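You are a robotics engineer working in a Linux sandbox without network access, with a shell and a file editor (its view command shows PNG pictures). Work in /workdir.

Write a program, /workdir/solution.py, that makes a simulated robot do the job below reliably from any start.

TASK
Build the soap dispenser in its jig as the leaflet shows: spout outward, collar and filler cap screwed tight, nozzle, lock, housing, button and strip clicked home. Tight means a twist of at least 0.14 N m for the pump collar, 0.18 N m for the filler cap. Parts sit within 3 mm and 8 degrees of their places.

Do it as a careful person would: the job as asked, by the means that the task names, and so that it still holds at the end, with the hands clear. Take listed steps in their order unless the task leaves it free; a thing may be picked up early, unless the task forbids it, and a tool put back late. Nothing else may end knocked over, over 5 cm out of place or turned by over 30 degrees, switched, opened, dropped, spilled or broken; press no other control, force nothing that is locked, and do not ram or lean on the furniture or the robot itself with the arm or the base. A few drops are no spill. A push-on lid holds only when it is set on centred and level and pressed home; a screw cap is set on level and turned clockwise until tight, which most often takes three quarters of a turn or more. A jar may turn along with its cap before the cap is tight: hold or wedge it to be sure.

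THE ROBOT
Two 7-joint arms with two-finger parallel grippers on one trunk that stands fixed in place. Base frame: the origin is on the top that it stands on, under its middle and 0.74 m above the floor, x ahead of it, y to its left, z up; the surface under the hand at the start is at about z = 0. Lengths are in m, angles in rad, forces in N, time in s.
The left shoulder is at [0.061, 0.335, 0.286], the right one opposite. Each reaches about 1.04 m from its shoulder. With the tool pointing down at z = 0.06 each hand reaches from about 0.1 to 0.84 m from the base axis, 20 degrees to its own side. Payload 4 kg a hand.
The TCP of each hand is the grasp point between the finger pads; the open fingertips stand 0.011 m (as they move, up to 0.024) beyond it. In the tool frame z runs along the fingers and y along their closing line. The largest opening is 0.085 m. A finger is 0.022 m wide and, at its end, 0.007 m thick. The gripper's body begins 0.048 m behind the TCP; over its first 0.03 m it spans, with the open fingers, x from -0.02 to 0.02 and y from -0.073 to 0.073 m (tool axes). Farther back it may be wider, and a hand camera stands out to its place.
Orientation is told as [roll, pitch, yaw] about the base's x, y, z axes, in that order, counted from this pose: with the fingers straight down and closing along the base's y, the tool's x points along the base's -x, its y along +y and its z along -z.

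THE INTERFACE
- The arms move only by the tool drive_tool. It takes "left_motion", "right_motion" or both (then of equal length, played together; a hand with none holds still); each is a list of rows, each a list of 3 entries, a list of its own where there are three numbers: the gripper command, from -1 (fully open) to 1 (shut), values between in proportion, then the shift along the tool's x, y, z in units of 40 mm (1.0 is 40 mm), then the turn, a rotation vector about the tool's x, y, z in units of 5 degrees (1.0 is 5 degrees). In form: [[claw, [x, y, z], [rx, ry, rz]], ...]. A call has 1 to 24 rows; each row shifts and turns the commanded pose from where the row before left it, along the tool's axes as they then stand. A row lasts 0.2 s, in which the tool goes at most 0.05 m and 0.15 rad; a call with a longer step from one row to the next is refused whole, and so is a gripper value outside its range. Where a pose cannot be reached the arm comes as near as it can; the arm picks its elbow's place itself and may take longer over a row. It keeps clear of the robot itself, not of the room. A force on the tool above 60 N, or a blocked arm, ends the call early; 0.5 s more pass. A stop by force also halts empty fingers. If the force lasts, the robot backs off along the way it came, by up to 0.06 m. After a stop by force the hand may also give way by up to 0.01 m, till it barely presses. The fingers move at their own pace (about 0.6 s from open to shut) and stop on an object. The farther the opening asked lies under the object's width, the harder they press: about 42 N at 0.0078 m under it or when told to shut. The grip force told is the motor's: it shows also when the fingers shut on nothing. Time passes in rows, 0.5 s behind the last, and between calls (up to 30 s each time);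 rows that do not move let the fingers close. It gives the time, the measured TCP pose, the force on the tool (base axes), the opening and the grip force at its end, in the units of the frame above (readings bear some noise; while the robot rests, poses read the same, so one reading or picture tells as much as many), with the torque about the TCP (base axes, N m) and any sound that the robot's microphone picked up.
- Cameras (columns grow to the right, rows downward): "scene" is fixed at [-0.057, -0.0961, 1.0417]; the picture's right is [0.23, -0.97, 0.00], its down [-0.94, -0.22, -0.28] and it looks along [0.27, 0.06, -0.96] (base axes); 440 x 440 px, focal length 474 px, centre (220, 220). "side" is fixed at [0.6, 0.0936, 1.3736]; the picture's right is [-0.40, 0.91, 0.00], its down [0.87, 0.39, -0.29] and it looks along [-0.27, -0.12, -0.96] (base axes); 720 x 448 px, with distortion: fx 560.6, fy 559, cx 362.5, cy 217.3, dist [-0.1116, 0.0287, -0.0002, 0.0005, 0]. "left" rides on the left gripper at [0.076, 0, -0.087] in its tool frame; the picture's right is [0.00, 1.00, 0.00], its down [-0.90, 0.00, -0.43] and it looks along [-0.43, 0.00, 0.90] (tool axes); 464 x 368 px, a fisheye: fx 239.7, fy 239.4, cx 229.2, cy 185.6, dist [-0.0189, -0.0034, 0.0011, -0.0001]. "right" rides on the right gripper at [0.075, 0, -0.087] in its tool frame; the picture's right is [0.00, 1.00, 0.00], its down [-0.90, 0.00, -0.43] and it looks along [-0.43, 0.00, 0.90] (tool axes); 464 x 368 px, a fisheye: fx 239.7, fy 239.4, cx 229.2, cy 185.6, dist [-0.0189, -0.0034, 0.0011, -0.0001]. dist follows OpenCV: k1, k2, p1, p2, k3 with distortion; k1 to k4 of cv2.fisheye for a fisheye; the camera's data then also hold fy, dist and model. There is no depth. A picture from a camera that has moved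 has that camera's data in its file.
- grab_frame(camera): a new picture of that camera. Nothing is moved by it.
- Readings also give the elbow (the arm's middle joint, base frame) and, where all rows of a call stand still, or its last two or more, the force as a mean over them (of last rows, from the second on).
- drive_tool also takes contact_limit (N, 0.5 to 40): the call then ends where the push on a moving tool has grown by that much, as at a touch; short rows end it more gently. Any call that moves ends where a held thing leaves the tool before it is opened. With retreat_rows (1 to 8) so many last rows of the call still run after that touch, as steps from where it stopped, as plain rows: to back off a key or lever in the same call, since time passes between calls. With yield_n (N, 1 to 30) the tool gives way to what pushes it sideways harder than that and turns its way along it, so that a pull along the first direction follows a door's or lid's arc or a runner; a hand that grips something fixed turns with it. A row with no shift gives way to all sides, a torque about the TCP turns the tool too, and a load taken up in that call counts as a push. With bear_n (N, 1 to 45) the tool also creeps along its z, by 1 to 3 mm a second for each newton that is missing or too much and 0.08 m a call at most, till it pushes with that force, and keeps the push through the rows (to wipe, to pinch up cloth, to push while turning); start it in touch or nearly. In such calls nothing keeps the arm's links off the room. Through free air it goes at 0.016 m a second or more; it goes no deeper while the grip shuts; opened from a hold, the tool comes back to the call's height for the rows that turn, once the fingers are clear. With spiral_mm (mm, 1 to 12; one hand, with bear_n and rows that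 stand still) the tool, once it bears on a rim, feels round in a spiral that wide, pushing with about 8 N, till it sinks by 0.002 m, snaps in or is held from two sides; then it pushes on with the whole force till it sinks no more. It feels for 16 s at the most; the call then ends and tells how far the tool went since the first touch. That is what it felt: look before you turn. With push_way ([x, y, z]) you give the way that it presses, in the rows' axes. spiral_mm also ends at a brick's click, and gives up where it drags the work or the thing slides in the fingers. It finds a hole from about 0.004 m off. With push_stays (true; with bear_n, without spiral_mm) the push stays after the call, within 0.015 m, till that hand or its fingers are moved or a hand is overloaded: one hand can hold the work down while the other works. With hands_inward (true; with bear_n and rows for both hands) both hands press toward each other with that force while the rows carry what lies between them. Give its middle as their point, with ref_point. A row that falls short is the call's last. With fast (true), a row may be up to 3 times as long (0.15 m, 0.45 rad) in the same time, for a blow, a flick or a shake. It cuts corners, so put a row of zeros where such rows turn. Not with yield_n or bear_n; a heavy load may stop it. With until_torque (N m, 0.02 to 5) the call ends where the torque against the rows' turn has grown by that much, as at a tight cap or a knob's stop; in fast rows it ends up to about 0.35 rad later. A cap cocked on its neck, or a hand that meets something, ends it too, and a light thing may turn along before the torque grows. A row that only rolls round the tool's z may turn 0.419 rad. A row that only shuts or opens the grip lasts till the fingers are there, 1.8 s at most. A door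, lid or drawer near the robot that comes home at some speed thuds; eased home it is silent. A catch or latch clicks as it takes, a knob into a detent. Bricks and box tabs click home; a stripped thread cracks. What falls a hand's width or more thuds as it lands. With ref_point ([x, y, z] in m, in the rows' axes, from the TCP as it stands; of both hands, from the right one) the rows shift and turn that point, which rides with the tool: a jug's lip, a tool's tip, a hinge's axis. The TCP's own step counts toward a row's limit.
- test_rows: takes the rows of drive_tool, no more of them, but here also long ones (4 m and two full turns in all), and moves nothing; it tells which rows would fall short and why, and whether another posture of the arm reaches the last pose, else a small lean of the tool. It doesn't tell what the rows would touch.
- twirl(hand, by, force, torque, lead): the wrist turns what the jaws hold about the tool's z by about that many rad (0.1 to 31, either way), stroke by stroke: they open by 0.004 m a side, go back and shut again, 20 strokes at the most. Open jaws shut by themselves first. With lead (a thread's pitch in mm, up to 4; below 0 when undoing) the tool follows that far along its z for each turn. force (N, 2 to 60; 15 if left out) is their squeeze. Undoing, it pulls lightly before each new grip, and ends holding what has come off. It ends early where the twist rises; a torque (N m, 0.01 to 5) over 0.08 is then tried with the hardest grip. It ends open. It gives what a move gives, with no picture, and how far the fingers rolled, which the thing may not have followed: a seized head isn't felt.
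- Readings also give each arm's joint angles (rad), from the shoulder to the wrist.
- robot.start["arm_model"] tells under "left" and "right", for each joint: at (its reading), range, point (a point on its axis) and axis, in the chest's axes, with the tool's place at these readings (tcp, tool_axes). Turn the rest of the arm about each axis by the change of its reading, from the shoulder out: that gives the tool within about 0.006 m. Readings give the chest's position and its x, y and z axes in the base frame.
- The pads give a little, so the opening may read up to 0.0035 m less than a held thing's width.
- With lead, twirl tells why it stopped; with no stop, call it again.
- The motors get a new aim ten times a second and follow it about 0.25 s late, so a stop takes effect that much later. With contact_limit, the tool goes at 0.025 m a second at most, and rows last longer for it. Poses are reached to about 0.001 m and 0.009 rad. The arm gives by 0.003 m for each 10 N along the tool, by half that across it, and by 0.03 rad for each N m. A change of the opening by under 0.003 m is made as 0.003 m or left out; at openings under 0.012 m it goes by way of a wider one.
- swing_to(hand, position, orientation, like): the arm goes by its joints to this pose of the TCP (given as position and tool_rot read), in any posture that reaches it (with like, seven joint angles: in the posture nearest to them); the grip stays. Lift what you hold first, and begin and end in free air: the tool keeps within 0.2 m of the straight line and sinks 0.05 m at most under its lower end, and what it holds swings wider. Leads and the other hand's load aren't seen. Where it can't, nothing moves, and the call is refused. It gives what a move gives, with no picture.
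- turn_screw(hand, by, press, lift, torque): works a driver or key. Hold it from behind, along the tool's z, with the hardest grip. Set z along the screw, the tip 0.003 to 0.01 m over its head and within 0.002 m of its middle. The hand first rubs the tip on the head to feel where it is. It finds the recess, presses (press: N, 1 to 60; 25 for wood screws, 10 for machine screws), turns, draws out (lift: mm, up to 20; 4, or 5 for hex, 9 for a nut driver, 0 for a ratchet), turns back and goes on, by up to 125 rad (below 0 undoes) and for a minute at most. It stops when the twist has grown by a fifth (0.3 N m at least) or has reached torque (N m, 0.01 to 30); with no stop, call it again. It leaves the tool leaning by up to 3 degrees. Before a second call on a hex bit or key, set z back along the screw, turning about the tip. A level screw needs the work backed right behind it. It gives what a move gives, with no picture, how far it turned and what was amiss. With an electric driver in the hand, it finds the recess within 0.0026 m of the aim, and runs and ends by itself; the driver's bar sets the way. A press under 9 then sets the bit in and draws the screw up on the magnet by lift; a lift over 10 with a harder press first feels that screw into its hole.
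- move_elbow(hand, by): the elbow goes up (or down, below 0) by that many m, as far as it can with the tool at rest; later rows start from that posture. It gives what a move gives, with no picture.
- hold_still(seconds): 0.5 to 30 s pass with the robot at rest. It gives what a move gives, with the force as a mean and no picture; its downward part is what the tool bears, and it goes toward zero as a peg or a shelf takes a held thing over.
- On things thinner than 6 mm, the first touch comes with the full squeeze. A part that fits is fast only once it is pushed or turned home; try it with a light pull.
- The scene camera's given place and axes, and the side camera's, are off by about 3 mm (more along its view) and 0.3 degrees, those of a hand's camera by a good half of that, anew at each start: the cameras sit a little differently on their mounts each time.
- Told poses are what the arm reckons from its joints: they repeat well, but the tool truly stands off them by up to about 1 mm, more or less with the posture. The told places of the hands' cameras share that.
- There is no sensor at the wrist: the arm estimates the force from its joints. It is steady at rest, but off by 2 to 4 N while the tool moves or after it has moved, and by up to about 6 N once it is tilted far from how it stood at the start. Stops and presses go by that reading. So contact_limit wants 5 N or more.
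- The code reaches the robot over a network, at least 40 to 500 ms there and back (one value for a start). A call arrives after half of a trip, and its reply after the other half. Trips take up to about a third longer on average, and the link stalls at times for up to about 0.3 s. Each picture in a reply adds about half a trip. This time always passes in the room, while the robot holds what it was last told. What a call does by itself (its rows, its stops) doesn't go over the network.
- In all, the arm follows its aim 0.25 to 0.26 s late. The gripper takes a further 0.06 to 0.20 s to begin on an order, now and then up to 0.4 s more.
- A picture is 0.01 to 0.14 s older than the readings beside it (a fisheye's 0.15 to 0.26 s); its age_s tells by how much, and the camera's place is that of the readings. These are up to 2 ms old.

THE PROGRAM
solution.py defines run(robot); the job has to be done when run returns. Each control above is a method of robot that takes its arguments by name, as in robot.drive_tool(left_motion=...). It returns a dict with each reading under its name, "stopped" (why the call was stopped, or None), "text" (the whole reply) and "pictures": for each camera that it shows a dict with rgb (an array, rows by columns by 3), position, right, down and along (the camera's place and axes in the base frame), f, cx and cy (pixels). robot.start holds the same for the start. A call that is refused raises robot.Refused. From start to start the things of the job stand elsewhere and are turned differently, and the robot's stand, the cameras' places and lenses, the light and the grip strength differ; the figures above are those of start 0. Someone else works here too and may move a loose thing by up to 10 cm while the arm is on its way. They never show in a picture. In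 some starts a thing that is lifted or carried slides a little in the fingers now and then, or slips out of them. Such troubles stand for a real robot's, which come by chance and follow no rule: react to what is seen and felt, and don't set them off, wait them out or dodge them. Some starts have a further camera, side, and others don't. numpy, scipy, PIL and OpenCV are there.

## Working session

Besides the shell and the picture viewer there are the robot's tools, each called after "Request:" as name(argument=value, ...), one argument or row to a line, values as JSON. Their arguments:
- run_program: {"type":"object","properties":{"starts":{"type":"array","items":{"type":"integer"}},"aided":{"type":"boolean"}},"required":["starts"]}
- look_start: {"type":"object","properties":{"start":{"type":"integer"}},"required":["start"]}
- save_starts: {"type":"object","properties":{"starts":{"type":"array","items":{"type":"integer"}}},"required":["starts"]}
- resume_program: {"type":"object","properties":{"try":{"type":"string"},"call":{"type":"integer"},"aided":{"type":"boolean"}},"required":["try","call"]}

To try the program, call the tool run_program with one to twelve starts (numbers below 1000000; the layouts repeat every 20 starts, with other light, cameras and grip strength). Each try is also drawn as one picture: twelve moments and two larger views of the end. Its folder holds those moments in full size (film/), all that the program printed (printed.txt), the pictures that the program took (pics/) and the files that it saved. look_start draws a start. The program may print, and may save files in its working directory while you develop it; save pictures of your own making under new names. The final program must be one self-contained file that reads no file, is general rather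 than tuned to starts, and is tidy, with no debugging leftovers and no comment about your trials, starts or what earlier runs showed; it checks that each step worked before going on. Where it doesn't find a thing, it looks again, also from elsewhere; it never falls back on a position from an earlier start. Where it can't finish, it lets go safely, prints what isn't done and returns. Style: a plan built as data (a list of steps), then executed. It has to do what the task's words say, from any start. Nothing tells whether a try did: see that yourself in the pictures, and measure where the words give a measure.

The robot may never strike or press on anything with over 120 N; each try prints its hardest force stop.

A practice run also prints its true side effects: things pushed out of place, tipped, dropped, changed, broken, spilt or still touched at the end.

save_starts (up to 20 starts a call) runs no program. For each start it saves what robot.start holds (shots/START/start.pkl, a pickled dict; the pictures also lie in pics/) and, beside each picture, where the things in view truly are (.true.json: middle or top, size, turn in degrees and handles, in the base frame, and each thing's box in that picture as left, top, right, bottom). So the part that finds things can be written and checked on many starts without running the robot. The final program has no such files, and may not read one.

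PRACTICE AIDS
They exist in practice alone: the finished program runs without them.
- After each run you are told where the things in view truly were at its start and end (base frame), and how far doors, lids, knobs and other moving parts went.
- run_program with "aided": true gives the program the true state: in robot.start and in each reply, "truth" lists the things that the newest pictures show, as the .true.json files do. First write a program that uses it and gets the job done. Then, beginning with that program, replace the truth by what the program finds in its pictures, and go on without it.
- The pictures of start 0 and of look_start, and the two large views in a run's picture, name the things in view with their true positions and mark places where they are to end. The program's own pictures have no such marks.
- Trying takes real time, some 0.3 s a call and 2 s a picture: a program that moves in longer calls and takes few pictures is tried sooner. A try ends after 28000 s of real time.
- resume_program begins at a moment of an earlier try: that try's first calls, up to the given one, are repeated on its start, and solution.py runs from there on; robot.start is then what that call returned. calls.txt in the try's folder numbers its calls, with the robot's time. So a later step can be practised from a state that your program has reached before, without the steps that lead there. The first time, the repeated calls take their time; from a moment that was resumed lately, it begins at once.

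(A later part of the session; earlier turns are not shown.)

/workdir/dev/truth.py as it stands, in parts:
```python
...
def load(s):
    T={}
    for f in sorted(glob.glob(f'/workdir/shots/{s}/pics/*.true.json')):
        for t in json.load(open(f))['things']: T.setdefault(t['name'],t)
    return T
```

```bash
cd /workdir && cat src/f_parts.py src/g_bench.py src/h_find.py
```

```text
# ---------------------------------------------------------------- the workplace and the kit, in mm

ROBOT = Shape(post(53, 0, 85), brick(96, 32, 75, 130, (-24, 0, 0)), brick(111, 30, 100, 1200, (-89, 0, 0)),
              *[post(50, 0, 340, at=(60, 330 * side, 0)) for side in SIDES.values()])
BOARD = Shape(brick(56, 150, 0, 10), Solid([(34.7, 10), (39.7, 10), (39.7, 16), (34.7, 16)], box=(0, 92)),
              *[post(3.9, 10, 11.5, at=(46 * i, 140.4 * j, 0)) for i, j in CORNERS])
PLATE = Shape(brick(33, 125, 10, 14),
              Solid([(25.5, 14), (29.7, 14), (29.7, 37.4), (27.9, 37.4), (25.5, 33)], (0, -32.35, 0), (0, 37.6)),
              brick(25.5, 3, 14, 24, (0, -77, 0)),
              Solid([(17.4, 14), (26, 14), (26, 19.8), (23.2, 26.2), (19.25, 26.2), (17.4, 21.8)], (0, 70.3, 0), (0, 0)),
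              Solid([(8.1, 14), (11.4, 14), (11.4, 26.6), (8.9, 26.6), (8.1, 24.5)], (0, -113.4, 0)),
              Solid([(0, 14), (3.8, 14), (3.8, 21.5), (3.1, 23), (0, 23)], (0, 112.8, 0)),
              Solid([(0, 14), (5.6, 14), (5.6, 21), (5.0, 22), (0, 22)], (0, 9.6, 0)))
LEAFLET_FACE = brick(160, 210, -4, 0, (89.5, 0, 132.6), rot_y(-56 * DEG))
LEAFLET = Shape(LEAFLET_FACE, brick(92, 210, 0, 3, (101, 0, 0)), brick(45, 210, 0, 130, (148, 0, 0)))
SURROUNDINGS = [upright_block((0.375, 1), (-2, 2), (0, 2)), upright_block((-1, 1), (0.61, 1), (0, 2)),
                upright_block((0.15, 1), (-1, -0.42), (0, 0.28))]
OWN_SIDE = (-0.37, 0.6)


class Part:
    """A part, in a frame on its underside whose x is the line on which the fingers close on it.

    tone: its colour as View.tone tells it; ways: how many ways round it fits, 0 if it is round;
    width: what the pads span; tip: the fingertips' height on it; lying: how it lies, as (tilt, spin).
    """

    def __init__(self, name, solids, tone, ways, width, tip, lying=(), mirrors=False):
        self.name, self.shape, self.tone = name, Shape(*solids), np.array(tone)
        self.ways, self.width, self.tip = ways, width * MM, tip * MM
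        self.mirrors = mirrors
        self.showing = self.shape.points * ([0.8, 0.8, 1] if mirrors else 1)
        self.rests = [self.resting(tilt * DEG, spin * DEG) for tilt, spin in [(0, 0), *lying]]

    def resting(self, tilt, spin):
        pose = Pose(R=rot_x(tilt) @ rot_z(spin))
        return pose.moved(-np.r_[pose(self.shape.middle)[:2], pose(self.shape.points)[:, 2].min()])


SEAL = Part("tank seal", [post(11.8, 0, 10, 6.2)], (0.61, -0.55, 0.05), 0, 22.9, 6)
LOCK = Part("lock barrel", [Solid([(0, 0), (7.9, 0), (7.9, 26), (9.9, 26), (9.9, 32), (2.7, 32), (2.7, 26), (0, 26)])],
            (0.2, 0.1, 0.25), 0, 19.7, 23, [(85.6, 0)], mirrors=True)
NOZZLE = Part("soap nozzle", [Solid([(4, 0), (7.4, 0), (7.4, 25), (0, 25), (0, 10), (4, 10)]),
                              post(3.6, 0, 19, at=(0, 0, 19), turn=rot_x(-np.pi / 2))],
              (0.18, 0.13, -0.5), 1, 14.8, 12, [(90, 101), (90, -101)])
BODY = Part("pump body", [brick(17.1, 17.1, 0, 27), post(12.4, 27, 39.5, 8.8)], (0.24, 0.09, 0.5), 4, 33.9, 16)
VALVE = Part("check valve", [Solid([(0, 0), (8.4, 0), (8.4, 3), (4.1, 3), (4.1, 19.5), (0, 19.5)])],
             (1.1, 0.0, -0.2), 0, 8.1, 15)
SPRING = Part("pump spring", [post(8, 0, 21, 6.2)], (0.2, 0.1, 0.0), 0, 15.9, 15)
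PISTON = Part("blue piston", [Solid([(0, 0), (8.4, 0), (8.4, 9.5), (4, 9.5), (4, 38), (0, 38)])],
              (-0.27, 0.53, -0.15), 0, 8.1, 26)
COLLAR = Part("pump collar", [Solid([(13, 0), (16.9, 0), (16.9, 14), (4.5, 14), (4.5, 12), (13, 12)])],
              (0.23, 0.11, 0.7), 0, 33.4, 3)
HOUSING = Part("pump housing", [brick(29, 29, 0, 48), post(5.8, 47.8, 48.1)], (0.2, 0.16, -0.5), 4, 58, 33)
BUTTON = Part("push button", [Solid([(4.3, 0), (22, 0), (22, 13.5), (20.6, 15), (0, 15), (0, 10), (4.3, 10)])],
              (0.21, 0.14, 0.3), 0, 43.5, 3)
TANK = Part("soap tank", [brick(25.1, 62.7, 0, 39.5), post(13.5, 39.5, 55.5, 9.3, at=(0, -41.5, 0)),
                          post(2.6, 39.5, 44.5), post(2.6, 39.5, 44.5, at=(0, 45.3, 0))], (0.25, 0.11, 0.8), 1, 49.9, 24)
STRIP = Part("front strip", [brick(14, 36, 0, 11)], (0.2, 0.15, 0.05), 2, 28.1, 3)
SIEVE = Part("filler sieve", [Solid([(0, 0), (8.7, 0), (8.7, 14), (12.5, 14), (12.5, 21), (7.7, 21), (7, 3), (0, 3)])],
             (-0.33, -0.25, 0.05), 0, 24.6, 16)
CAP = Part("filler cap", [Solid([(14.5, 0), (18.1, 0), (18.1, 18), (0, 18), (0, 15), (14.5, 15)])],
           (0.49, 0.28, 0.67), 0, 35.7, 6)
KIT = [SEAL, LOCK, NOZZLE, BODY, VALVE, SPRING, PISTON, COLLAR, HOUSING, BUTTON, TANK, STRIP, SIEVE, CAP]


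# ---------------------------------------------------------------- what is known of the workplace

def blocks_of(shape, pose):
    return [Block(pose @ solid.pose @ Pose((solid.low + solid.high) / 2), (solid.high - solid.low) / 2,
                  solid.high[0] if solid.box is None else 0.0) for solid in shape.solids]


class Bench:
    """The jig, the leaflet and the parts: loose ones in the base frame, seated ones in the plate's."""

    def __init__(self):
        self.board = self.plate = self.leaflet = None
        self.loose, self.seated = {}, {}

    def owns(self, point):
        """Whether a place lies on this workplace, and not on the neighbour's."""
        x, y, _ = self.board.inv()(point)
        return x < 0.375 and OWN_SIDE[0] < y < OWN_SIDE[1]

    def assembly(self):
        return [(PLATE, Pose())] + [(part.shape, pose) for part, pose in self.seated.items()]

    def fixtures(self):
        found = [(ROBOT, Pose())]
        if self.board is not None:
            found += [(BOARD, self.board)] + [(shape, self.plate @ pose) for shape, pose in self.assembly()]
        return found + ([] if self.leaflet is None else [(LEAFLET, self.leaflet)])

    def things(self, but=None):
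        return self.fixtures() + [(part.shape, pose) for part, pose in self.loose.items() if part is not but]

    def blocks(self, but=None):
        blocks = [block for thing in self.things(but) for block in blocks_of(*thing)]
        if self.board is not None:
            blocks += [Block(self.board @ block.pose, block.half) for block in SURROUNDINGS]
        return blocks


# ---------------------------------------------------------------- finding the jig and the leaflet

CELL = 0.004
MAP = np.stack(np.meshgrid(np.arange(-0.1, 1.1, CELL), np.arange(-0.7, 0.8, CELL), [0.0]), -1)[:, :, 0]


def slid(pose, values):
    """A pose shifted by the first three values and turned about the vertical by the fourth."""
    return Pose(pose.p + values[:3], rot_z(values[3]) @ pose.R)


def top_views(views, pictures, height):
    """The pictures laid on a level map; NaN where a camera does not see it."""
    pixels = [view.project(MAP + UP * height) for view in views]
    return np.array([np.where(view.lookup(view.open, at), view.lookup(picture, at), np.nan)
                     for view, picture, at in zip(views, pictures, pixels)], np.float32)


def best_match(chart, pattern, yaws):
    """The level pose at which a pattern, a function of x and y, agrees best with a map, and how well."""
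    reach = 75
    cells = np.stack(np.meshgrid(*[np.arange(-reach, reach + 1) * CELL] * 2), -1)
    found = []
    for yaw in yaws:
        kernel = pattern(*np.moveaxis(cells @ rot_z(yaw)[:2, :2], -1, 0)).astype(np.float32)
        merit = cv2.filter2D(chart, -1, kernel / abs(kernel).sum(), borderType=cv2.BORDER_CONSTANT)
        found.append((merit.max(), Pose(MAP.reshape(-1, 3)[merit.argmax()], rot_z(yaw))))
    return max(found, key=lambda match: match[0])


def settle(views, pose, members, spans, others=(), spreads=(0.003, 0.003, 0.001, 0.05)):
    """Shapes that move together, slid from pose till their edges meet those in the views."""
    for search in (True, False):
        tracings = [Tracing(view, pose, members, others) for view in views]
        pairs = [(t, lambda v, t=t, at=pose: t.view.pose.inv() @ slid(at, v)) for t in tracings if len(t.points) > 12]
        if not pairs:
            return pose, Fit(np.zeros(4), np.array(spreads), 0.0, 0)
        if search:
            pose = slid(pose, search_edges(*max(pairs, key=lambda pair: len(pair[0].points)), np.array(spans)))
    fit = fit_edges(pairs, spreads, np.zeros(4))
    return slid(pose, fit.values), fit


def find_jig(views):
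    """The jig's wooden rim shows where it is."""
    def rim(x, y):
        out = np.maximum(abs(x) - 0.056, abs(y) - 0.15)
        return np.select([out < -0.022, out < 0, out < 0.016], [-0.5, 1, -0.5], 0)

    wood = [(view.tone[..., 0] > 0.2) & (view.tone[..., 1] < -0.04) for view in views]
    layers = top_views(views, wood, 0.01)
    chart = np.nansum(2 * layers - 1, 0) / np.isfinite(layers).sum(0).clip(1)
    merit, pose = best_match(chart.astype(np.float32), rim, np.arange(-40, 41, 4) * DEG)
    if merit < 0.35:
        raise Trouble("the jig is not in sight")
    view = min(views, key=lambda v: length(v.pose.p - pose.p) - v.sees(pose(BOARD.points)).mean())
    return settle([view], pose, [(BOARD, Pose())], (0.006, 0.006, 0, 0.05))[0]


def calibrate(views, board):
    """The camera's mount and the poses of board and plate, from views of the jig all round one wrist roll."""
    level = Pose(R=views[0].told.R.T @ views[0].tool.R)

    def remount(values):
        """A roll cannot tell a camera turned about the vertical from a turned jig, so that turn is left out."""
        return level @ Pose(values[:3], rot_about([*values[3:5], 0])) @ level.inv()

    def tilt(values):
        return Pose(R=rot_about([*values[5:7], 0]))

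    seen = [settle([view], board, [(BOARD, Pose())], (0.009, 0.009, 0.005, 0), spreads=(0.003, 0.003, 0.003, 0.02))[0]
            for view in views]
    board = plate = Pose(np.mean([pose.p for pose in seen], 0) * [1, 1, 0], seen[0].R)
    mount = Pose(np.mean([(board.p - pose.p) @ view.told.R for pose, view in zip(seen, views)], 0))
    spreads = [0.003] * 3 + [0.005] * 2 + [0.003] * 2 + [0.003, 0.003, 1e-6, 0.01] * 2
    for _ in range(3):
        pairs = []
        for view in views:
            view.set_mount(mount)
            pairs += [(Tracing(view, board, [(BOARD, Pose())], [(PLATE, plate)]),
                       lambda v, eye=view.pose: (eye @ remount(v)).inv() @ slid(board, v[7:]) @ tilt(v)),
                      (Tracing(view, plate, [(PLATE, Pose())], [(BOARD, board)]),
                       lambda v, eye=view.pose: (eye @ remount(v)).inv() @ slid(plate, v[11:]) @ tilt(v))]
        fit = fit_edges(pairs, spreads, np.zeros(15), (3, 2, 1))
        mount, board, plate = mount @ remount(fit.values), slid(board, fit.values[7:]), slid(plate, fit.values[11:])
    if fit.support < 0.3:
        raise Trouble("the jig does not look as it should")
    log('calib', mount.p/MM, turn_vector(mount.R)*1000, 'sup', fit.support, 'tilt', fit.values[5:7]*1000, board.p/MM, (plate.p-board.p)/MM, board.yaw/DEG, plate.yaw/DEG)
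    return mount, board, plate


def find_leaflet(views, board):
    """The leaflet is the large thing that covers the mat in every view."""
    def foot(x, y):
        out = np.maximum(-x, abs(y) - 0.21)
        return np.select([x > 0.12, out < -0.03, out < 0, out < 0.016], [0, 0.3, 1, -1], 0)

    layers = top_views(views, [view.marks for view in views], 0.0)
    chart = np.where(np.isfinite(layers).any(0), np.nan_to_num(layers, nan=1.0).min(0), 0)
    x, y, _ = np.moveaxis(board.inv()(MAP), -1, 0)
    chart[(x > 0.375) | (y < OWN_SIDE[0]) | (y > OWN_SIDE[1])] = 0
    merit, pose = best_match(chart.astype(np.float32), foot, np.arange(-45, 46, 3) * DEG)
    if merit < 0.4:
        return None
    front = [view for view in views if (pose @ LEAFLET_FACE.pose).inv()(view.pose.p)[2] > 0.05]
    return settle(front, pose, [(Shape(LEAFLET_FACE), Pose())], (0.008, 0.012, 0, 0.04),
                  spreads=(0.01, 0.01, 0.002, 0.05))[0]


# ---------------------------------------------------------------- telling the loose parts by outline and colour

BORDER = 4
MATCH = 0.5


def window(picture, corner, shape):
    """A patch of a picture, with zeros where it juts out."""
    shift = np.float32([[1, 0, -corner[0]], [0, 1, -corner[1]]])
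    return cv2.warpAffine(picture, shift, tuple(shape[1::-1]), flags=cv2.INTER_NEAREST)


def colour_miss(part, tones):
    """How far the better half of some pixels lies from a part's colour."""
    hue = np.percentile(length(tones[:, :2] - part.tone[:2]), 40) / (0.07 + 0.3 * length(part.tone[:2]))
    return 0.1 * hue ** 2 + min(0.2, (0.15 if part.mirrors else 0.5) * (np.median(tones[:, 2]) - part.tone[2]) ** 2)


class Spotter:
    """Looks for parts in one view, in the pixels that nothing known accounts for."""

    def __init__(self, view, bench):
        self.view = view
        pixels = np.stack(np.meshgrid(*map(np.arange, view.size)), -1)
        x, y, _ = np.moveaxis(bench.board.inv()(view.ground(pixels)), -1, 0)
        line = (y < OWN_SIDE[0] + 0.04) & (view.tone[..., 1] < -0.08) & (view.tone[..., 0] > 0)
        self.marks = view.marks * (view.open & (x < 0.375) & (y < OWN_SIDE[1]))
        self.strike(line.astype(np.uint8))
        self.strike(view.cover(bench.fixtures()))
        self.bench = bench

    def strike(self, mask):
        self.marks[(cv2.dilate(mask, np.ones((3, 3), np.uint8)) > 0) & (self.marks > 0)] = 0

    def match(self, part, pose, play):
        """How well a part's outline fits within play pixels of a pose, where, and how much of it is in sight."""
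        view, middle = self.view, pose(part.shape.middle)
        way = view.pose.p - middle
        if length(way[:2]) > 1.2 * way[2] or not view.sees(middle):
            return 0.0, pose, 0.0
        mask, corner = view.patch(part.showing, part.shape.breaks, pose, BORDER)
        rim = cv2.dilate(mask, cv2.getStructuringElement(cv2.MORPH_ELLIPSE, (7, 7))) - mask
        kernel = np.float32(mask / mask.sum() - rim / rim.sum()) / 2
        merits = cv2.matchTemplate(window(self.marks, corner - play, np.add(mask.shape, 2 * play)), kernel, cv2.TM_CCORR)
        _, merit, _, at = cv2.minMaxLoc(merits)
        shift = np.array(at) - play
        marks = window(self.marks, corner + shift, mask.shape)
        shown = (mask > 0) & (marks > 0)
        if shown.any():
            merit -= colour_miss(part, window(view.tone, corner + shift, mask.shape)[shown])
        there = view.ground(view.project(middle) + shift, middle[2])
        return merit, pose.moved(there - middle), (marks[mask + rim > 0] != 0).mean()

    def guesses(self, parts, slant):
        """For each patch of colour on our side of the line, the best pose of each part that it could be."""
        view = self.view
        solid = cv2.morphologyEx(np.uint8(self.marks > 0), cv2.MORPH_OPEN, np.ones((2, 2), np.uint8))
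        count, labels, stats, centres = cv2.connectedComponentsWithStats(solid)
        for k in range(1, count):
            spot = view.ground(centres[k], 0.012)
            area = stats[k, cv2.CC_STAT_AREA] * view.pixel_size(spot) ** 2
            way = view.pose.p - spot
            if area < 7e-5 or length(way[:2]) > slant * way[2] or not self.bench.owns(spot):
                continue
            tones = view.tone[labels == k]
            for part in parts:
                size = np.sort(part.shape.high - part.shape.low)
                if area < 0.3 * size[0] * size[1] or np.percentile(length(tones[:, :2] - part.tone[:2]), 10) > 0.1 + 0.3 * length(part.tone[:2]):
                    continue
                play = 2 + int(max(0, stats[k, 2:4].max() - size[2] / view.pixel_size(spot)) / 2)
                for rest in part.rests:
                    yield part, self.best_turn(part, rest, centres[k], min(play, 30))

    def best_turn(self, part, rest, pixel, play):
        spot = self.view.ground(pixel, rest(part.shape.middle)[2]) * [1, 1, 0]

        def tried(yaw):
            return *self.match(part, Pose(spot, rot_z(yaw)) @ rest, play), yaw

        ways = part.ways if rest is part.rests[0] else 1
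        if ways == 0:
            return tried(0.0)[1]
        best = max(map(tried, np.arange(0, 360 / ways, 15) * DEG), key=lambda match: match[0])
        return max([best] + [tried(best[3] + turn * DEG) for turn in (-5, 5)], key=lambda match: match[0])[1]


def verdict(spotters, part, pose):
    """How well the views that show the place bear out a part there; NaN if none shows it."""
    matches = [(*spotter.match(part, pose, 2), spotter.view.pixel_size(pose.p)) for spotter in spotters]
    weights = np.array([(shown > 0.6) * shown ** 4 / pixel ** 2 for _, _, shown, pixel in matches])
    return weights @ [merit / max(shown, 0.6) for merit, _, shown, _ in matches] / weights.sum() if weights.any() else np.nan


def share_out(guesses):
    """At most one place for each part and one part for each place, with the highest merit in all."""
    places, best = [], {}
    for merit, part, pose in sorted(guesses, key=lambda guess: -guess[0]):
        middle = pose(part.shape.middle) * [1, 1, 0]
        near = [k for k, (spot, radius) in enumerate(places) if length(spot - middle) < radius]
        if not near:
            places.append((middle, 0.006 + np.sort(part.shape.high - part.shape.low)[1] / 2))
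        best.setdefault((KIT.index(part), near[0] if near else len(places) - 1), (merit, pose))
    merits = np.zeros((len(KIT), len(places)))
    for pair, (merit, _) in best.items():
        merits[pair] = merit
    return [(KIT[pair[0]], best[pair][1]) for pair in zip(*linear_sum_assignment(-merits)) if pair in best]


def take_stock(bench, views):
    """Forgets the parts that the views show to be gone, and looks for those whose places are not known."""
    spotters = [Spotter(view, bench) for view in views]
    for part, pose in list(bench.loose.items()):
        if verdict(spotters, part, pose) < 0.6 * MATCH:
            del bench.loose[part]
    known = list(bench.loose.items())
    for slant in (0.6, 1.2):
        missing = [part for part in KIT if part not in bench.loose and part not in bench.seated]
        if not missing:
            return
        for spotter in spotters:
            spotter.strike(spotter.view.cover([(part.shape, pose) for part, pose in known]))
        guesses = [(verdict(spotters, part, pose), part, pose) for spotter in spotters
                   for part, pose in spotter.guesses(missing, slant) if bench.owns(pose.p)]
        known = share_out([guess for guess in guesses if guess[0] > MATCH])
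        bench.loose.update(known)
        bench.ranked = getattr(bench, 'ranked', []) + guesses


def close_fit(view, bench, part):
    """A loose part's exact pose from a close view, and its merit; its other rests and ends are tried too."""
    others, spotter = bench.things(but=part), Spotter(view, bench)
    pixel = view.project(bench.loose[part](part.shape.middle))
    found = []
    for rest in part.rests:
        lying = rest.R[2, 2] < 0.9
        rough = spotter.best_turn(part, rest, pixel, 6)
        for turn in (0.0, np.pi) if lying or part.ways == 1 else (0.0,):
            middle = Pose(rough(part.shape.middle))
            shown = Pose(R=rot_z(turn)) @ middle.inv() @ rough
            turning = float(lying or part.ways > 0)
            there, fit = settle([view], middle, [(part.shape, shown)], (0.002, 0.002, 0, 0.08 * turning), others,
                                (0.003, 0.003, 1e-6, 0.1 * turning + 1e-6))
            merit, pose, share = spotter.match(part, there @ shown, 1)
            if part.mirrors and lying:
                merit, pose, share = max((spotter.match(part, slid(there, [0, 0, 0, nudge * DEG]) @ shown, 4)
                                          for nudge in range(-6, 7, 2)), key=lambda match: match[0])
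                found.append((1.6 * merit / max(share, 0.6), pose))
            else:
                found.append((fit.support + merit / max(share, 0.6), there @ shown))
    bench.found = found
    return max(found, key=lambda trial: trial[0])
```

```bash
cd /workdir && cat dev/mover.py dev/truthpose.py dev/e8.py dev/data.py dev/testfind.py dev/lib6.py; cat /tmp/mock.py; cat dev/vis.py
```

```text
PARK = {hand: Pose((0.36, 0.38 * side, 0.485), pointing_down(side * np.pi / 2)) for hand, side in SIDES.items()}
LEVELS = (0.06, 0.08, 0.1, 0.12, 0.15, 0.2, 0.3, 0.4)


class Mover:
    """Takes the hands from place to place; while one works, the other is parked."""

    def __init__(self, rig, bench):
        self.rig, self.bench = rig, bench

    def room(self, hand, but=None):
        other = other_hand(hand)
        return Room(self.bench.blocks(but) + arm_blocks(other, inverse(other, PARK[other], 0.0)))

    def draw_in(self):
        """Brings both arms from any start to their parking places."""
        for hand, arm in self.rig.arms.items():
            shoulder = SHOULDER * [1, SIDES[hand], 0]
            high = arm.aim.at_least(0.38)
            arm.go(high, Pose(shoulder + 0.32 * unit(high.p * [1, 1, 0] - shoulder) + UP * high.p[2], high.R))
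        for hand, arm in self.rig.arms.items():
            arm.swing(PARK[hand], inverse(hand, PARK[hand], 0.0))

    def take(self, hand):
        """The arm that is to work next."""
        idle = self.rig.arms[other_hand(hand)]
        if length(idle.aim.p - PARK[idle.hand].p) > 0.02:
            self.travel(idle, PARK[idle.hand])
        return self.rig.arms[hand]

    def way(self, arm, goal, levels):
        """The lowest clear path between the places over the hand and over the goal, with its last joint angles."""
        room = self.room(arm.hand)
        points = np.vstack(hand_shape(round(arm.width, 3)) + ((arm.load.points,) if arm.load else ()))
        headroom, step = (0.04, 0.03) if arm.load else (0.065, 0.045)
        for level in levels:
            start, end = arm.aim.at_least(level), goal.at_least(level)
            if min(start(points)[:, 2].min(), end(points)[:, 2].min()) < headroom:
                continue
            first, last = room.posture(arm.hand, [start]), room.posture(arm.hand, [end, goal])
            if first is None or last is None:
                continue
            path = [start] + joint_path(arm.hand, start, end, first[0], last[0], step)
            margin = min(0.014, *[room.gap(pose.at_least(0.3)(points)) - 0.001 for pose in (start, end)])
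            if all(room.gap(pose(points)) > margin for pose in path):
                return path, last[0]
        return None, None

    def travel(self, arm, goal):
        path, joints = self.way(arm, goal, LEVELS)
        if path is None:
            raise Trouble(f"there is no clear way for the {arm.hand} hand")
        arm.go(path[0], step=0.025)
        if arm.in_reach(path[1:]):
            arm.go(*path[1:], step=0.049)
        else:
            log('NOT IN REACH', arm.hand, arm.joints, joints)
        d=arm.joints-joints
        log('travel', arm.hand, len(path), path[-1].p, 'dq', np.round(d,2), 'elbow', np.round(forward(arm.hand,arm.joints)[1][1]-forward(arm.hand,joints)[1][1],3))
        if arm.aim is not path[-1] or abs(d).max() > 0.8:
            arm.go(arm.aim.at_least(0.15))
            arm.swing(goal.at_least(0.15), self.room(arm.hand).posture(arm.hand, [goal.at_least(0.15), goal])[0])
        arm.go(goal, step=0.03)
import pickle, time
np.set_printoptions(suppress=True,linewidth=200)
LOG=open('log.txt','a')
def log(*a):
    print(*[np.round(x,4) if isinstance(x,np.ndarray) else (round(float(x),4) if isinstance(x,float) else x) for x in a],file=LOG,flush=True)
def true_pose(t):
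    PARTS={p.name:p for p in KIT}
    n=t['name']; c=np.array(t['centre']); yaw=t['yaw']*DEG
    if n=='leaflet': return Pose(c*[1,1,0],rot_z(yaw+np.pi/2))@Pose([-0.097,0,0])
    if n=='back plate': return Pose(c*[1,1,0],rot_z(yaw+np.pi/2))
    sh=PARTS[n].shape; R=rot_z(yaw+np.pi/2)
    if t['tilt']>45: R=rot_z(yaw-(np.pi/2 if n=='soap nozzle' else np.pi))@rot_y(t['tilt']*DEG)@rot_z(np.pi if n=='soap nozzle' else 0)
    return Pose(c-R@sh.middle,R)
def run(robot):
    rig=Rig(robot); bench=Bench(); mv=Mover(rig,bench); T={}; shots=[]; t0=time.time()
    def see(r):
        for t in r.get('truth',[]): T[t['name']]=t
    def snap(arm,tag):
        r=rig.call('grab_frame',camera=arm.hand); see(r); shots.append((tag,arm.hand,arm.pose.p,arm.pose.R,arm.width,r['truth'],r['pictures'][arm.hand]))
    see(robot.start); mv.draw_in()
    for h,ys in (('right',(-0.30,-0.06)),('left',(0.38,0.16))):
        arm=mv.take(h)
        for x,y in ((0.45,ys[0]),(0.19,ys[0]),(0.19,ys[1]),(0.45,ys[1])):
            mv.travel(arm,Pose([x,y,0.3],pointing_down(np.pi))); snap(arm,'survey')
    for h in ('left','right'):
        if 'back plate' not in T:
            arm=mv.take(h); mv.travel(arm,Pose([0.3,0.03,0.2],pointing_down(np.pi))); snap(arm,'extra')
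        if 'leaflet' not in T:
            arm=mv.take(h); mv.travel(arm,Pose([0.4,0.03,0.3],pointing_down(0))); snap(arm,'extra')
        bench.board=bench.plate=true_pose(T['back plate']); bench.leaflet=true_pose(T['leaflet']) if 'leaflet' in T else None
        bench.loose={n:true_pose(t) for n,t in T.items() if n in SHAPES}
        arm=mv.take(h)
        for k in range(4):
            mv.travel(arm,Pose(bench.plate.p+UP*0.11,pointing_down(SIDES[h]*(k*85-10)*DEG))); snap(arm,'roll')
        for n in sorted(bench.loose,key=lambda n:bench.loose[n].p[1]):
            c=np.array(T[n]['centre'])*[1,1,0]
            if (c[1]>0.03)!=(h=='left'): continue
            room=mv.room(h); best=None
            for yaw in range(0,360,30):
                R=pointing_down(yaw*DEG); P=Pose(c+UP*0.11-R@[0.07,0,0],R)
                if room.posture(h,[P]) and min(room.hand_gaps(P,0.085))>0.02:
                    cost=length(turn_vector(arm.aim.R.T@R))
                    if best is None or cost<best[0]: best=(cost,P)
            if best is None: log('no look',n); continue
            try: mv.travel(arm,best[1]); snap(arm,n)
            except Trouble as e: log(n,e)
    mv.take('left'); pickle.dump((T,shots),open('data.pkl','wb')); print('t',rig.readings['t'],time.time()-t0)
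exec(open('/workdir/dev/vis.py').read())
import pickle,time
_src=open('/workdir/dev/truthpose.py').read(); exec(_src[_src.index('def true_pose'):])
def dataset(path,mounts=None):
    T,shots=pickle.load(open(path+'/data.pkl','rb')); V=[]
    for tag,h,p,R,w,tr,pic in shots:
        v=View(pic,Pose(p,R),w,(mounts or {}).get(h,Pose())); v.hand=h; v.tag=tag; v.name=path[-3:]+' '+tag; V.append(v)
    return T,V
def rgb(v): return v.image.astype(np.uint8)
def log(*a): print(*[np.round(x,3) if isinstance(x,(np.ndarray,float)) else x for x in a])
exec(open('/workdir/dev/data.py').read())
ims=[]
def err(p,P,T):
    c=np.array(T[p.name]['centre']); e=(P(p.shape.middle)-c)[:2]/MM; Q=true_pose(T[p.name])
    ang=np.arccos(np.clip(P.R[:,2]@Q.R[:,2],-1,1))/DEG if T[p.name]['tilt']>45 else (wrap(P.yaw-Q.yaw,2*np.pi/p.ways)/DEG if p.ways else 0)
    return e,ang
for path in sys.argv[1:]:
    T,V=dataset(path); S=[v for v in V if v.tag=='survey']; b=Bench(); b.merits={}
    b.board=b.plate=find_jig(S); J=true_pose(T['back plate']); L=true_pose(T['leaflet']); print('==',path[-3:],J.p); t0=time.time()
    for h in SIDES:
        m,b.board,b.plate=calibrate([v for v in V if v.tag=='roll' and v.hand==h],b.board)
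        for v in V:
            if v.hand==h: v.set_mount(m)
    t1=time.time(); b.leaflet=find_leaflet(S,b.board); t2=time.time()
    take_stock(b,S); print('  leaf',(b.leaflet.p-L.p)/MM,'%.1f'%((b.leaflet.yaw-L.yaw)/DEG),'times %.1f %.1f %.1f'%(t1-t0,t2-t1,time.time()-t2))
    out=[]; out2=[]
    for p in KIT:
        if p not in b.loose: out.append(p.name.split()[1]+' MISSING %s'%np.array([m for m,q,R in b.ranked if q is p])); continue
        e,ang=err(p,b.loose[p],T); c=np.array(T[p.name]['centre'])
        rival=max([m for m,q,R in b.ranked if (q is p)!=(length((R(q.shape.middle)-c)[:2])<0.012)],default=0)
        out.append('%s %.2f/%.2f e%.0f a%.0f'%(p.name.split()[1],max(m for m,q,R in b.ranked if R is b.loose[p]),max(rival,0),length(e),ang))
        for v in V:
            if v.tag==p.name:
                sup,P=close_fit(v,b,p); e,ang=err(p,P,T); f=sorted([x[0] for x in b.found])[::-1]
                out2.append('%s %s e%.1f,%.1f a%.1f'%(p.name.split()[1],'/'.join('%.2f'%x for x in f[:2]),*e,ang))
                if p in (LOCK,NOZZLE,TANK,HOUSING,STRIP):
                    t=Tracing(v,P,[(p.shape,Pose())]); px=v.project(P(t.points)); r=max(np.ptp(px,axis=0).max()*0.65,12)
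                    ims.append(cv2.resize(draw(v,px,130/r,((px.max(0)+px.min(0))/2,r)),(260,260)))
    print('  '+'; '.join(out)); print('  >'+'; '.join(out2))
save('/workdir/pics/t.png',grid(ims[:20],5))
def tr(s,*ns):
    for n in ns:
        t=s.T[n]; log('   T',n,np.round((np.array(t['centre'])-s.J)*1000),t['yaw'],t['tilt'])
def park(s,h):
    P=Pose([0.36,SIDES[h]*0.38,0.485],pointing_down(SIDES[h]*1.57)); s.travel(h,P,inverse(h,P,0))
def use(s,h):
    o=other_hand(h)
    if s.arms[o].aim.p[2]<0.47: park(s,o)
    return s.arms[h]
def clear(room,P,op):
    F,B=hand_shape(op); return min(room.gap(P(F)),room.gap(P(B)))
def bestof(s,h,poses,op,skip,check=True):
    room=s.room(skip); best=None
    for P in poses:
        po=room.posture(h,[P.raised(0.1),P])
        if po is None: continue
        sc=(min(clear(room,P,op),0.02) if check else 0.02)-abs(po[1][6])*0.001
        if best is None or sc>best[0]: best=(sc,P,po[1])
    return best
np.set_printoptions(suppress=True)
def st(a,tag): log('  ',tag,np.round((a.pose.p-a.J)*1000,1),np.round(np.array(a.reading('tool_rot'))/DEG,1),'F',np.round(a.force,1),'Tq',np.round(a.reading('ft_torque'),3),'w',a.width)
def stand(s,n,ayaw,G,sg,w,tilt):
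    # G grip point in the world, sg its height when standing
    op=w+0.016; opts=[]
    for h in SIDES:
        for L in (55,45,35):
            for cam in (1,-1):
                g=np.array([-cam*0.0067,0,tip_depth(w)-0.0043])
                R=pointing_down(ayaw+(cam<0)*np.pi,cam*L*DEG); b=bestof(s,h,[Pose(G-R@g,R)],op,(n,))
                if b is None: continue
                spots=[s.J+[x,y,sg] for x in (-0.12,-0.04,0.04,0.12) for y in (-0.24,-0.2,0,0.1,0.2,0.24)]
                room=s.room((n,)); spots=[p for p in spots if room.gap(p[None]*[1,1,0.2])>0.035]
                Rs=[pointing_down(y*DEG,-cam*(90-tilt-L)*DEG) for y in range(0,360,30)]
                c=bestof(s,h,[Pose(p-R@g,R) for p in spots for R in Rs],op,(n,))
                if c: opts.append((min(b[0],c[0]),h,L,cam,b,c,g))
    sc,h,L,cam,b,c,g=max(opts,key=lambda o:o[0]); log(n,'stand',sc,h,L,cam,c[1](g)); a=use(s,h)
    s.travel(h,b[1].raised(0.1),b[2]); a.jaws(op); s.snap(h); a.go(b[1].raised(0.01)); a.go(b[1],0.004); s.snap(h); a.jaws(w-0.003); st(a,'grip'); a.go(b[1].raised(0.1)); s.snap(h); tr(s,n)
    s.travel(h,c[1].raised(0.1),c[2]); a.go(c[1].raised(0.006)); s.snap(h); tr(s,n); a.line(c[1].raised(0.0003),0.002); st(a,'down'); a.jaws(op); a.go(c[1].raised(0.1),0.015); s.snap(h); tr(s,n)
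def pick(s,n,w,z,yaws,pyaws,seat,off=(0,0),grip=0):
    t=s.T[n]; c=np.array(t['centre'])+[*off,0]; op=min(w+0.02,0.085); H=z+tip_depth(w); opts=[]
    for h in SIDES:
        for yaw in yaws:
            b=bestof(s,h,[Pose([c[0],c[1],H],pointing_down(yaw*DEG))],op,(n,))
            if b is None: continue
            d=bestof(s,h,[Pose(s.J+np.array(seat)*MM+UP*H,pointing_down(y*DEG)) for y in pyaws(yaw)],op,(n,),False)
            if d: opts.append((b[0]+d[0]+SIDES[h]*(c[1]-0.03)*0.01,h,b,d))
    sc,h,b,d=max(opts,key=lambda o:o[0]); a=use(s,h); log('==',n,h,b[0],b[1].yaw/DEG,d[1].yaw/DEG)
    s.travel(h,b[1].raised(0.1),b[2]); a.jaws(op); a.go(b[1].raised(0.04)); s.snap(h); a.go(b[1],0.015); a.jaws(grip); st(a,'grip'); a.go(b[1].raised(0.13))
    s.travel(h,d[1].raised(0.13),d[2]); return a,d[1]
def settle(s,a,n,P,top,low,spiral=True):
    a.go(P.raised((top+25)*MM)); s.snap(a.hand); a.go(P.raised((top+3)*MM),0.01); s.snap(a.hand); tr(s,n,'back plate'); st(a,'hover')
    stop=a.line(P.raised(low*MM),0.0012,contact_limit=6); st(a,'in %.1f'%((a.pose.p[2]-P.p[2])/MM))
    if spiral and a.pose.p[2]-P.p[2]>(low+4)*MM:
        a.drive(a.idle_rows(2),bear_n=12,spiral_mm=4); a.aim=a.pose; st(a,'spiral %.1f'%((a.pose.p[2]-P.p[2])/MM))
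def bear(s,a,P,F,n=10):
    a.drive(a.idle_rows(n),bear_n=F); a.aim=a.pose; st(a,'bear%d %.1f'%(F,(a.pose.p[2]-P.p[2])/MM))
def leave(s,a,n,op):
    a.jaws(op); st(a,'open'); a.go(a.aim.raised(0.04),0.01); s.snap(a.hand); tr(s,n,'back plate')
ANY=range(0,360,15)
def push(s,a,n,P,top,low,Fmax,step=2):
    a.go(P.raised((top+25)*MM)); s.snap(a.hand); a.go(P.raised((top+3)*MM),0.01); s.snap(a.hand); tr(s,n); st(a,'hover'); F0=a.force; out=[]
    for z in np.arange(top+1,low-0.1,-step):
        r=a.drive(a.rows(a.aim,P.raised(z*MM),0.001)); a.aim=P.raised(z*MM); F=a.force-F0
        out.append('%.0f:%.1f(%.0f,%.0f,%.0f)'%(z,(a.pose.p[2]-P.p[2])/MM,*F))
        if 'snap' in r['text'] or F[2]>Fmax: break
    log('   ',' '.join(out)); st(a,'end'); s.snap(a.hand); tr(s,n)
def leave(s,a,n,op):
    if a.pose.p[2]-a.aim.p[2]>0.002: a.drive(a.rows(a.aim,a.aim.raised(a.pose.p[2]-a.aim.p[2]-0.001),0.004)); a.aim=a.pose
    a.jaws(op); a.line(a.aim.raised(0.04),0.01); a.aim=a.pose; s.snap(a.hand); tr(s,n,'back plate')
def begin(robot):
    s=Aid(robot); s.J=np.array([0.366,0.03,0]); s.T={**T18,**s.T}
    for h in SIDES: s.arms[h].J=s.J
    return s
across=lambda y:(90,-90)
import pickle,runpy,os,sys,numpy as np,time
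from scipy.spatial.transform import Rotation as Ro
os.makedirs('/tmp/mk',exist_ok=True); os.chdir('/tmp/mk'); open('log.txt','w')
S=int(sys.argv[1]) if len(sys.argv)>1 else 18
G=runpy.run_path('/workdir/solution.py')
class R:
    class Refused(Exception): pass
    def __init__(s):
        s.start=pickle.load(open(f'/workdir/shots/{S}/start.pkl','rb')); s.r=dict(s.start); s.r['text']=''; s.r['stopped']=None
        sys.path.insert(0,'/workdir/dev'); from truth import load; s.start['truth']=list(load(S).values())
    def swing_to(s,hand,position,orientation,like):
        s.r[hand+'_position']=position; s.r[hand+'_tool_rot']=orientation; s.r[hand+'_joint angles']=like; return s.r
    def test_rows(s,**k):
        assert all(0<len(v)<=24 for v in k.values()); return {'text':'every row is in reach'}
    def drive_tool(s,**k):
        D=np.diag([-1,1,-1.])
        for h in ('left','right'):
            for c,d,t in k.get(h+'_motion',[]):
                assert np.linalg.norm(d)<=1.25 and np.linalg.norm(t)*np.pi/36<=0.15,(d,t)
                M=Ro.from_euler('xyz',s.r[h+'_tool_rot']).as_matrix()@D
                s.r[h+'_position']=np.array(s.r[h+'_position'])+M@d*0.04; M=M@Ro.from_rotvec(np.array(t)*np.pi/36).as_matrix(); s.r[h+'_tool_rot']=Ro.from_matrix(M@D).as_euler('xyz')
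                q=G['inverse'](h,G['Pose'](s.r[h+'_position'],M),0); s.r['t']+=0.2
                if q is not None: s.r[h+'_joint angles']=q
        s.r['t']+=0.7
        return s.r
    def grab_frame(s,camera): return {'pictures':{camera:None},'truth':[]}
    def twirl(s,**k): return s.r
    def hold_still(s,**k): return s.r
G['run'](R())
import glob,json,os,sys
sys.path.insert(0,'/workdir/dev')
for _f in sorted(glob.glob('/workdir/src/*.py')): exec(compile(open(_f).read(),_f,'exec'))
from cam import loadpic,save,grid
np.set_printoptions(suppress=True,precision=2,linewidth=170)
def nominal(hand):
    d=loadpic(f'/workdir/shots/18/pics/000_{hand}.png'); import pickle; st=pickle.load(open('/workdir/shots/18/start.pkl','rb'))
    tool=Pose(st[hand+'_position'],Rotation.from_euler('xyz',st[hand+'_tool_rot']).as_matrix()@DOWN_FRAME)
    return tool.inv()@Pose(d['position'],np.stack([d[k] for k in('right','down','along')],1))
NOM={h:nominal(h) for h in SIDES}
def pic(run,n): return glob.glob('/workdir/runs/%03d*/pics/%03d_[lr]*.png'%(run,n))[0]
def view(f,opening=0.085,mount=None):
    d=loadpic(f); h='left' if 'left' in f[-10:] else 'right'
    told=Pose(d['position'],np.stack([d[k] for k in('right','down','along')],1))
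    v=View(d,told@NOM[h].inv(),opening,(mount or {}).get(h,Pose())); v.hand=h; v.name=f.split('/')[-3][:3]+'/'+f.split('/')[-1][:-4]; return v
def draw(v,pix,k=3,crop=None,col=None):
    im=cv2.resize((255*(v.image/255)**0.8).astype(np.uint8),None,fx=k,fy=k,interpolation=cv2.INTER_CUBIC)
    m=cv2.resize(v.open.astype(np.uint8),None,fx=k,fy=k,interpolation=cv2.INTER_NEAREST); im[cv2.morphologyEx(m,cv2.MORPH_GRADIENT,np.ones((2,2),np.uint8))>0]=(0,200,255)
    for j,u in enumerate(pix): cv2.circle(im,(int(round((u[0]+.5)*k-.5)),int(round((u[1]+.5)*k-.5))),1,(255,0,0) if col is None else col[j],-1)
    if crop is not None:
        c,r=crop; im=cv2.getRectSubPix(im,(int(2*r*k),int(2*r*k)),(float(int(c[0]*k)),float(int(c[1]*k))))
    cv2.putText(im,getattr(v,'name',''),(4,12),0,0.45,(255,255,0)); return im
def twist(x): return Pose(x[:3],rot_about(x[3:6]))
def level(P,x): return Pose(P.p+[x[0],x[1],0],rot_z(x[2])@P.R)
```

View /workdir/start0/pics/000_side.png

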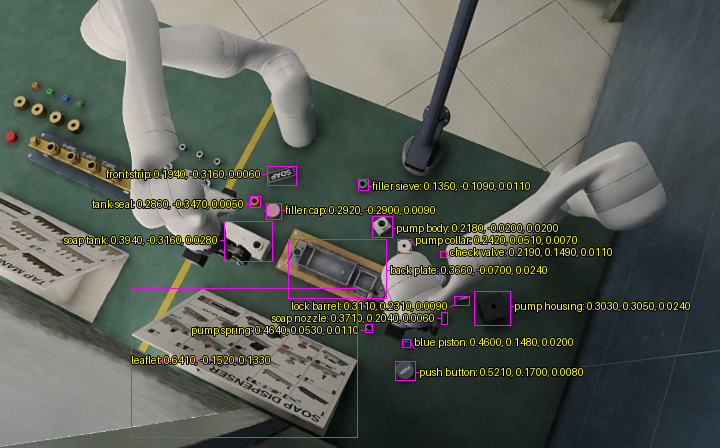

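```bash
cd /workdir && cat dev/truth.py dev/aid.py dev/base.py; ls runs | tail -8; ls shots; python3 - <<'E'
import sys; sys.path.insert(0,'dev')
from truth import load
for s in (0,):
    for n,t in load(s).items(): print(n, {k:v for k,v in t.items() if k not in('name','box')})
E
```

```text
import json,glob
def load(s):
    T={}
    for f in sorted(glob.glob(f'/workdir/shots/{s}/pics/*.true.json')):
        for t in json.load(open(f))['things']: T.setdefault(t['name'],t)
    return T
import json, time
LOG=open('log.txt','a')
def log(*a):
    print(*[np.round(x,4) if isinstance(x,np.ndarray) else (round(x,4) if isinstance(x,float) else x) for x in a],file=LOG,flush=True)
def extra(reply):
    return ' | '.join(l for l in reply['text'].split('\n') if not l.startswith(('t:','left_','right_','chest','left joints','right joints')))
class Aid:
    def __init__(s,robot):
        s.rig=Rig(robot); s.robot=robot; s.T={}; s.see(robot.start); s.arms=s.rig.arms; s.n=0
        orig=s.rig.call
        def call(control,**k):
            r=orig(control,**k); s.see(r); e=extra(r)
            if e: log('   >',control,r.get('t'),e)
            return r
        s.rig.call=call
    def see(s,r):
        for t in r.get('truth',[]): s.T[t['name']]=t
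    def snap(s,h):
        g=s.robot.grab_frame(camera=h); s.see(g); return g['pictures'][h]
    def room(s,skip=(),hand=None):
        B=list(ROBOT_BLOCKS); J=s.J
        for n,t in s.T.items():
            if n in skip: continue
            c=np.array(t['centre']); h=np.array(t['size'])/2
            if n=='leaflet':
                P=Pose(c*[1,1,0],rot_z((t['yaw']+90)*DEG))@Pose([-0.097,0,0],rot_y(-56*DEG))@Pose([0.16,0,-0.05])
                B.append(Block(P,(0.165,0.212,0.052)))
            elif t['tilt']>45: B.append(Block(Pose(c),(0.02,0.02,0.01),0.02))
            else: B.append(Block(Pose(c,rot_z(t['yaw']*DEG)),h,h[1] if abs(h[0]-h[1])<0.003 and n not in('pump body','pump housing') else 0))
        B+=[upright_block((J[0]-.056,J[0]+.056),(J[1]-.15,J[1]+.15),(0,0.016)),upright_block((-1,2),(J[1]+0.61,2),(0,2)),upright_block((J[0]+0.375,2),(-2,2),(0,2))]
        if hand: B+=arm_blocks(other_hand(hand),s.arms[other_hand(hand)].joints)
        return Room(B)
    def travel(s,h,pose,q,z=0.13):
        a=s.arms[h]
        if a.aim.p[2]<z-0.01: a.go(a.aim.raised(z-a.aim.p[2]))
        a.swing(pose,q)
    def park(s,h):
        P=Pose([0.36,SIDES[h]*0.36,0.45],pointing_down(SIDES[h]*1.57)); s.travel(h,P,inverse(h,P,0))
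import numpy as np, cv2, time, json
from scipy.spatial.transform import Rotation as Rot
R0 = np.diag([-1.0, 1.0, -1.0])
def rpy_to_R(rpy): return Rot.from_euler('xyz', rpy).as_matrix() @ R0
def R_to_rpy(R): return Rot.from_matrix(R @ R0).as_euler('xyz')
def Rd(roll=0, pitch=0, yaw=0): return rpy_to_R(np.radians([roll, pitch, yaw]))
class Bot:
    def __init__(s, robot):
        s.r = robot; s.last = robot.start; s.claw = {'left': -1, 'right': -1}
        s.cmd = {h: s.pose(h) for h in s.claw}; s.T={}; s.see(robot.start)
    def see(s,r):
        for t in r.get('truth',[]): s.T[t['name']]=t
    def pose(s, h): return np.array(s.last[h + '_position']), rpy_to_R(s.last[h + '_tool_rot'])
    def rows(s, h, p1, R1, step=0.04, astep=0.13):
        p, R = s.cmd[h]; p1 = np.array(p1, float)
        rv = Rot.from_matrix(R.T @ R1).as_rotvec()
        n = max(1, int(np.ceil(max(np.linalg.norm(p1 - p) / step, np.linalg.norm(rv) / astep))))
        out = []; d = (p1 - p) / n
        for i in range(n):
            Ri = R @ Rot.from_rotvec(rv * i / n).as_matrix()
            out.append([s.claw[h], list(Ri.T @ d / 0.04), list(np.degrees(rv / n) / 5)])
        return out
    def move(s, h, p1, R1, step=0.04, **kw):
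        rows = s.rows(h, p1, R1, step)
        s.cmd[h] = (np.array(p1,float), R1)
        for i in range(0, len(rows), 24):
            s.last = s.r.drive_tool(**{h + '_motion': rows[i:i + 24]}, **kw)
            if s.last['stopped']: print('stopped', s.last['stopped']); s.cmd[h]=s.pose(h); break
        return s.last
    def err(s,h):
        p,R=s.pose(h); return np.round((p-s.cmd[h][0])*1000,1), np.round(Rot.from_matrix(R@s.cmd[h][1].T).as_rotvec()*1000)
    def grip(s, h, w):
        s.claw[h] = float(np.clip(1 - 2 * w / 0.085, -1, 1))
        s.last = s.r.drive_tool(**{h + '_motion': [[s.claw[h], [0, 0, 0], [0, 0, 0]]]})
        return s.last
    def snap(s, c):
        s.g = s.r.grab_frame(camera=c); s.see(s.g); return s.g['pictures'][c]
    def swing(s,h,p,R,sw=0.0):
        q=ik(h,np.array(p,float),R,sw); t=s.last['t']
        s.last=s.r.swing_to(hand=h,position=list(map(float,p)),orientation=list(map(float,R_to_rpy(R))),like=list(map(float,q)))
        s.cmd[h]=(np.array(p,float),R)
        if s.last['stopped']: print('swing stopped', s.last['stopped'])
        return s.last
def frame(z,x):
    z=np.array(z,float);z/=np.linalg.norm(z);x=np.array(x,float);x-=z*(x@z);x/=np.linalg.norm(x);return np.stack([x,np.cross(z,x),z],1)
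014_start18
015_start18
016_start18
017_start18
018_start102
018_start105
018_start110
018_start113
0
1
10
11
12
13
14
15
16
17
18
19
2
3
4
5
6
7
8
9
pump body {'centre': [0.218, -0.02, 0.02], 'size': [0.034, 0.034, 0.04], 'yaw': -31.0, 'tilt': 0, 'foot_top_z': [0.0, 0.04]}
check valve {'centre': [0.219, 0.149, 0.011], 'size': [0.017, 0.017, 0.021], 'yaw': -120.0, 'tilt': 0, 'foot_top_z': [0.0, 0.021]}
pump spring {'centre': [0.464, 0.053, 0.011], 'size': [0.017, 0.016, 0.021], 'yaw': -167.0, 'tilt': 0, 'foot_top_z': [0.0, 0.021]}
blue piston {'centre': [0.46, 0.148, 0.02], 'size': [0.017, 0.017, 0.039], 'yaw': 69.0, 'tilt': 0, 'foot_top_z': [0.0, 0.039]}
tank seal {'centre': [0.286, -0.347, 0.005], 'size': [0.024, 0.023, 0.01], 'yaw': -14.0, 'tilt': 0, 'foot_top_z': [0.0, 0.01]}
soap tank {'centre': [0.394, -0.316, 0.028], 'size': [0.125, 0.05, 0.056], 'yaw': 88.0, 'tilt': 0, 'foot_top_z': [0.0, 0.056]}
filler sieve {'centre': [0.135, -0.109, 0.011], 'size': [0.025, 0.024, 0.021], 'yaw': 161.0, 'tilt': 0, 'foot_top_z': [0.0, 0.021]}
pump collar {'centre': [0.242, 0.051, 0.007], 'size': [0.034, 0.032, 0.014], 'yaw': -132.0, 'tilt': 0, 'foot_top_z': [0.0, 0.014]}
soap nozzle {'centre': [0.371, 0.204, 0.006], 'size': [0.026, 0.015, 0.025], 'yaw': 105.0, 'tilt': 90, 'foot_top_z': [-0.004, 0.017]}
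lock barrel {'centre': [0.311, 0.231, 0.009], 'size': [0.02, 0.02, 0.032], 'yaw': 124.0, 'tilt': 86, 'foot_top_z': [-0.002, 0.02]}
pump housing {'centre': [0.303, 0.305, 0.024], 'size': [0.058, 0.058, 0.048], 'yaw': -139.0, 'tilt': 0, 'foot_top_z': [0.0, 0.049]}
push button {'centre': [0.521, 0.17, 0.008], 'size': [0.044, 0.044, 0.015], 'yaw': -31.0, 'tilt': 0, 'foot_top_z': [0.0, 0.015]}
filler cap {'centre': [0.292, -0.29, 0.009], 'size': [0.036, 0.036, 0.018], 'yaw': 78.0, 'tilt': 0, 'foot_top_z': [0.0, 0.018]}
front strip {'centre': [0.194, -0.316, 0.006], 'size': [0.072, 0.028, 0.011], 'yaw': -49.0, 'tilt': 0, 'foot_top_z': [0.0, 0.011]}
leaflet {'centre': [0.641, -0.152, 0.133], 'size': [0.42, 0.193, 0.265], 'yaw': -90.0, 'tilt': 0, 'foot_top_z': [0.0, 0.265]}
back plate {'centre': [0.366, -0.07, 0.024], 'size': [0.25, 0.066, 0.027], 'yaw': -90.0, 'tilt': 0, 'foot_top_z': [0.01, 0.037]}
```

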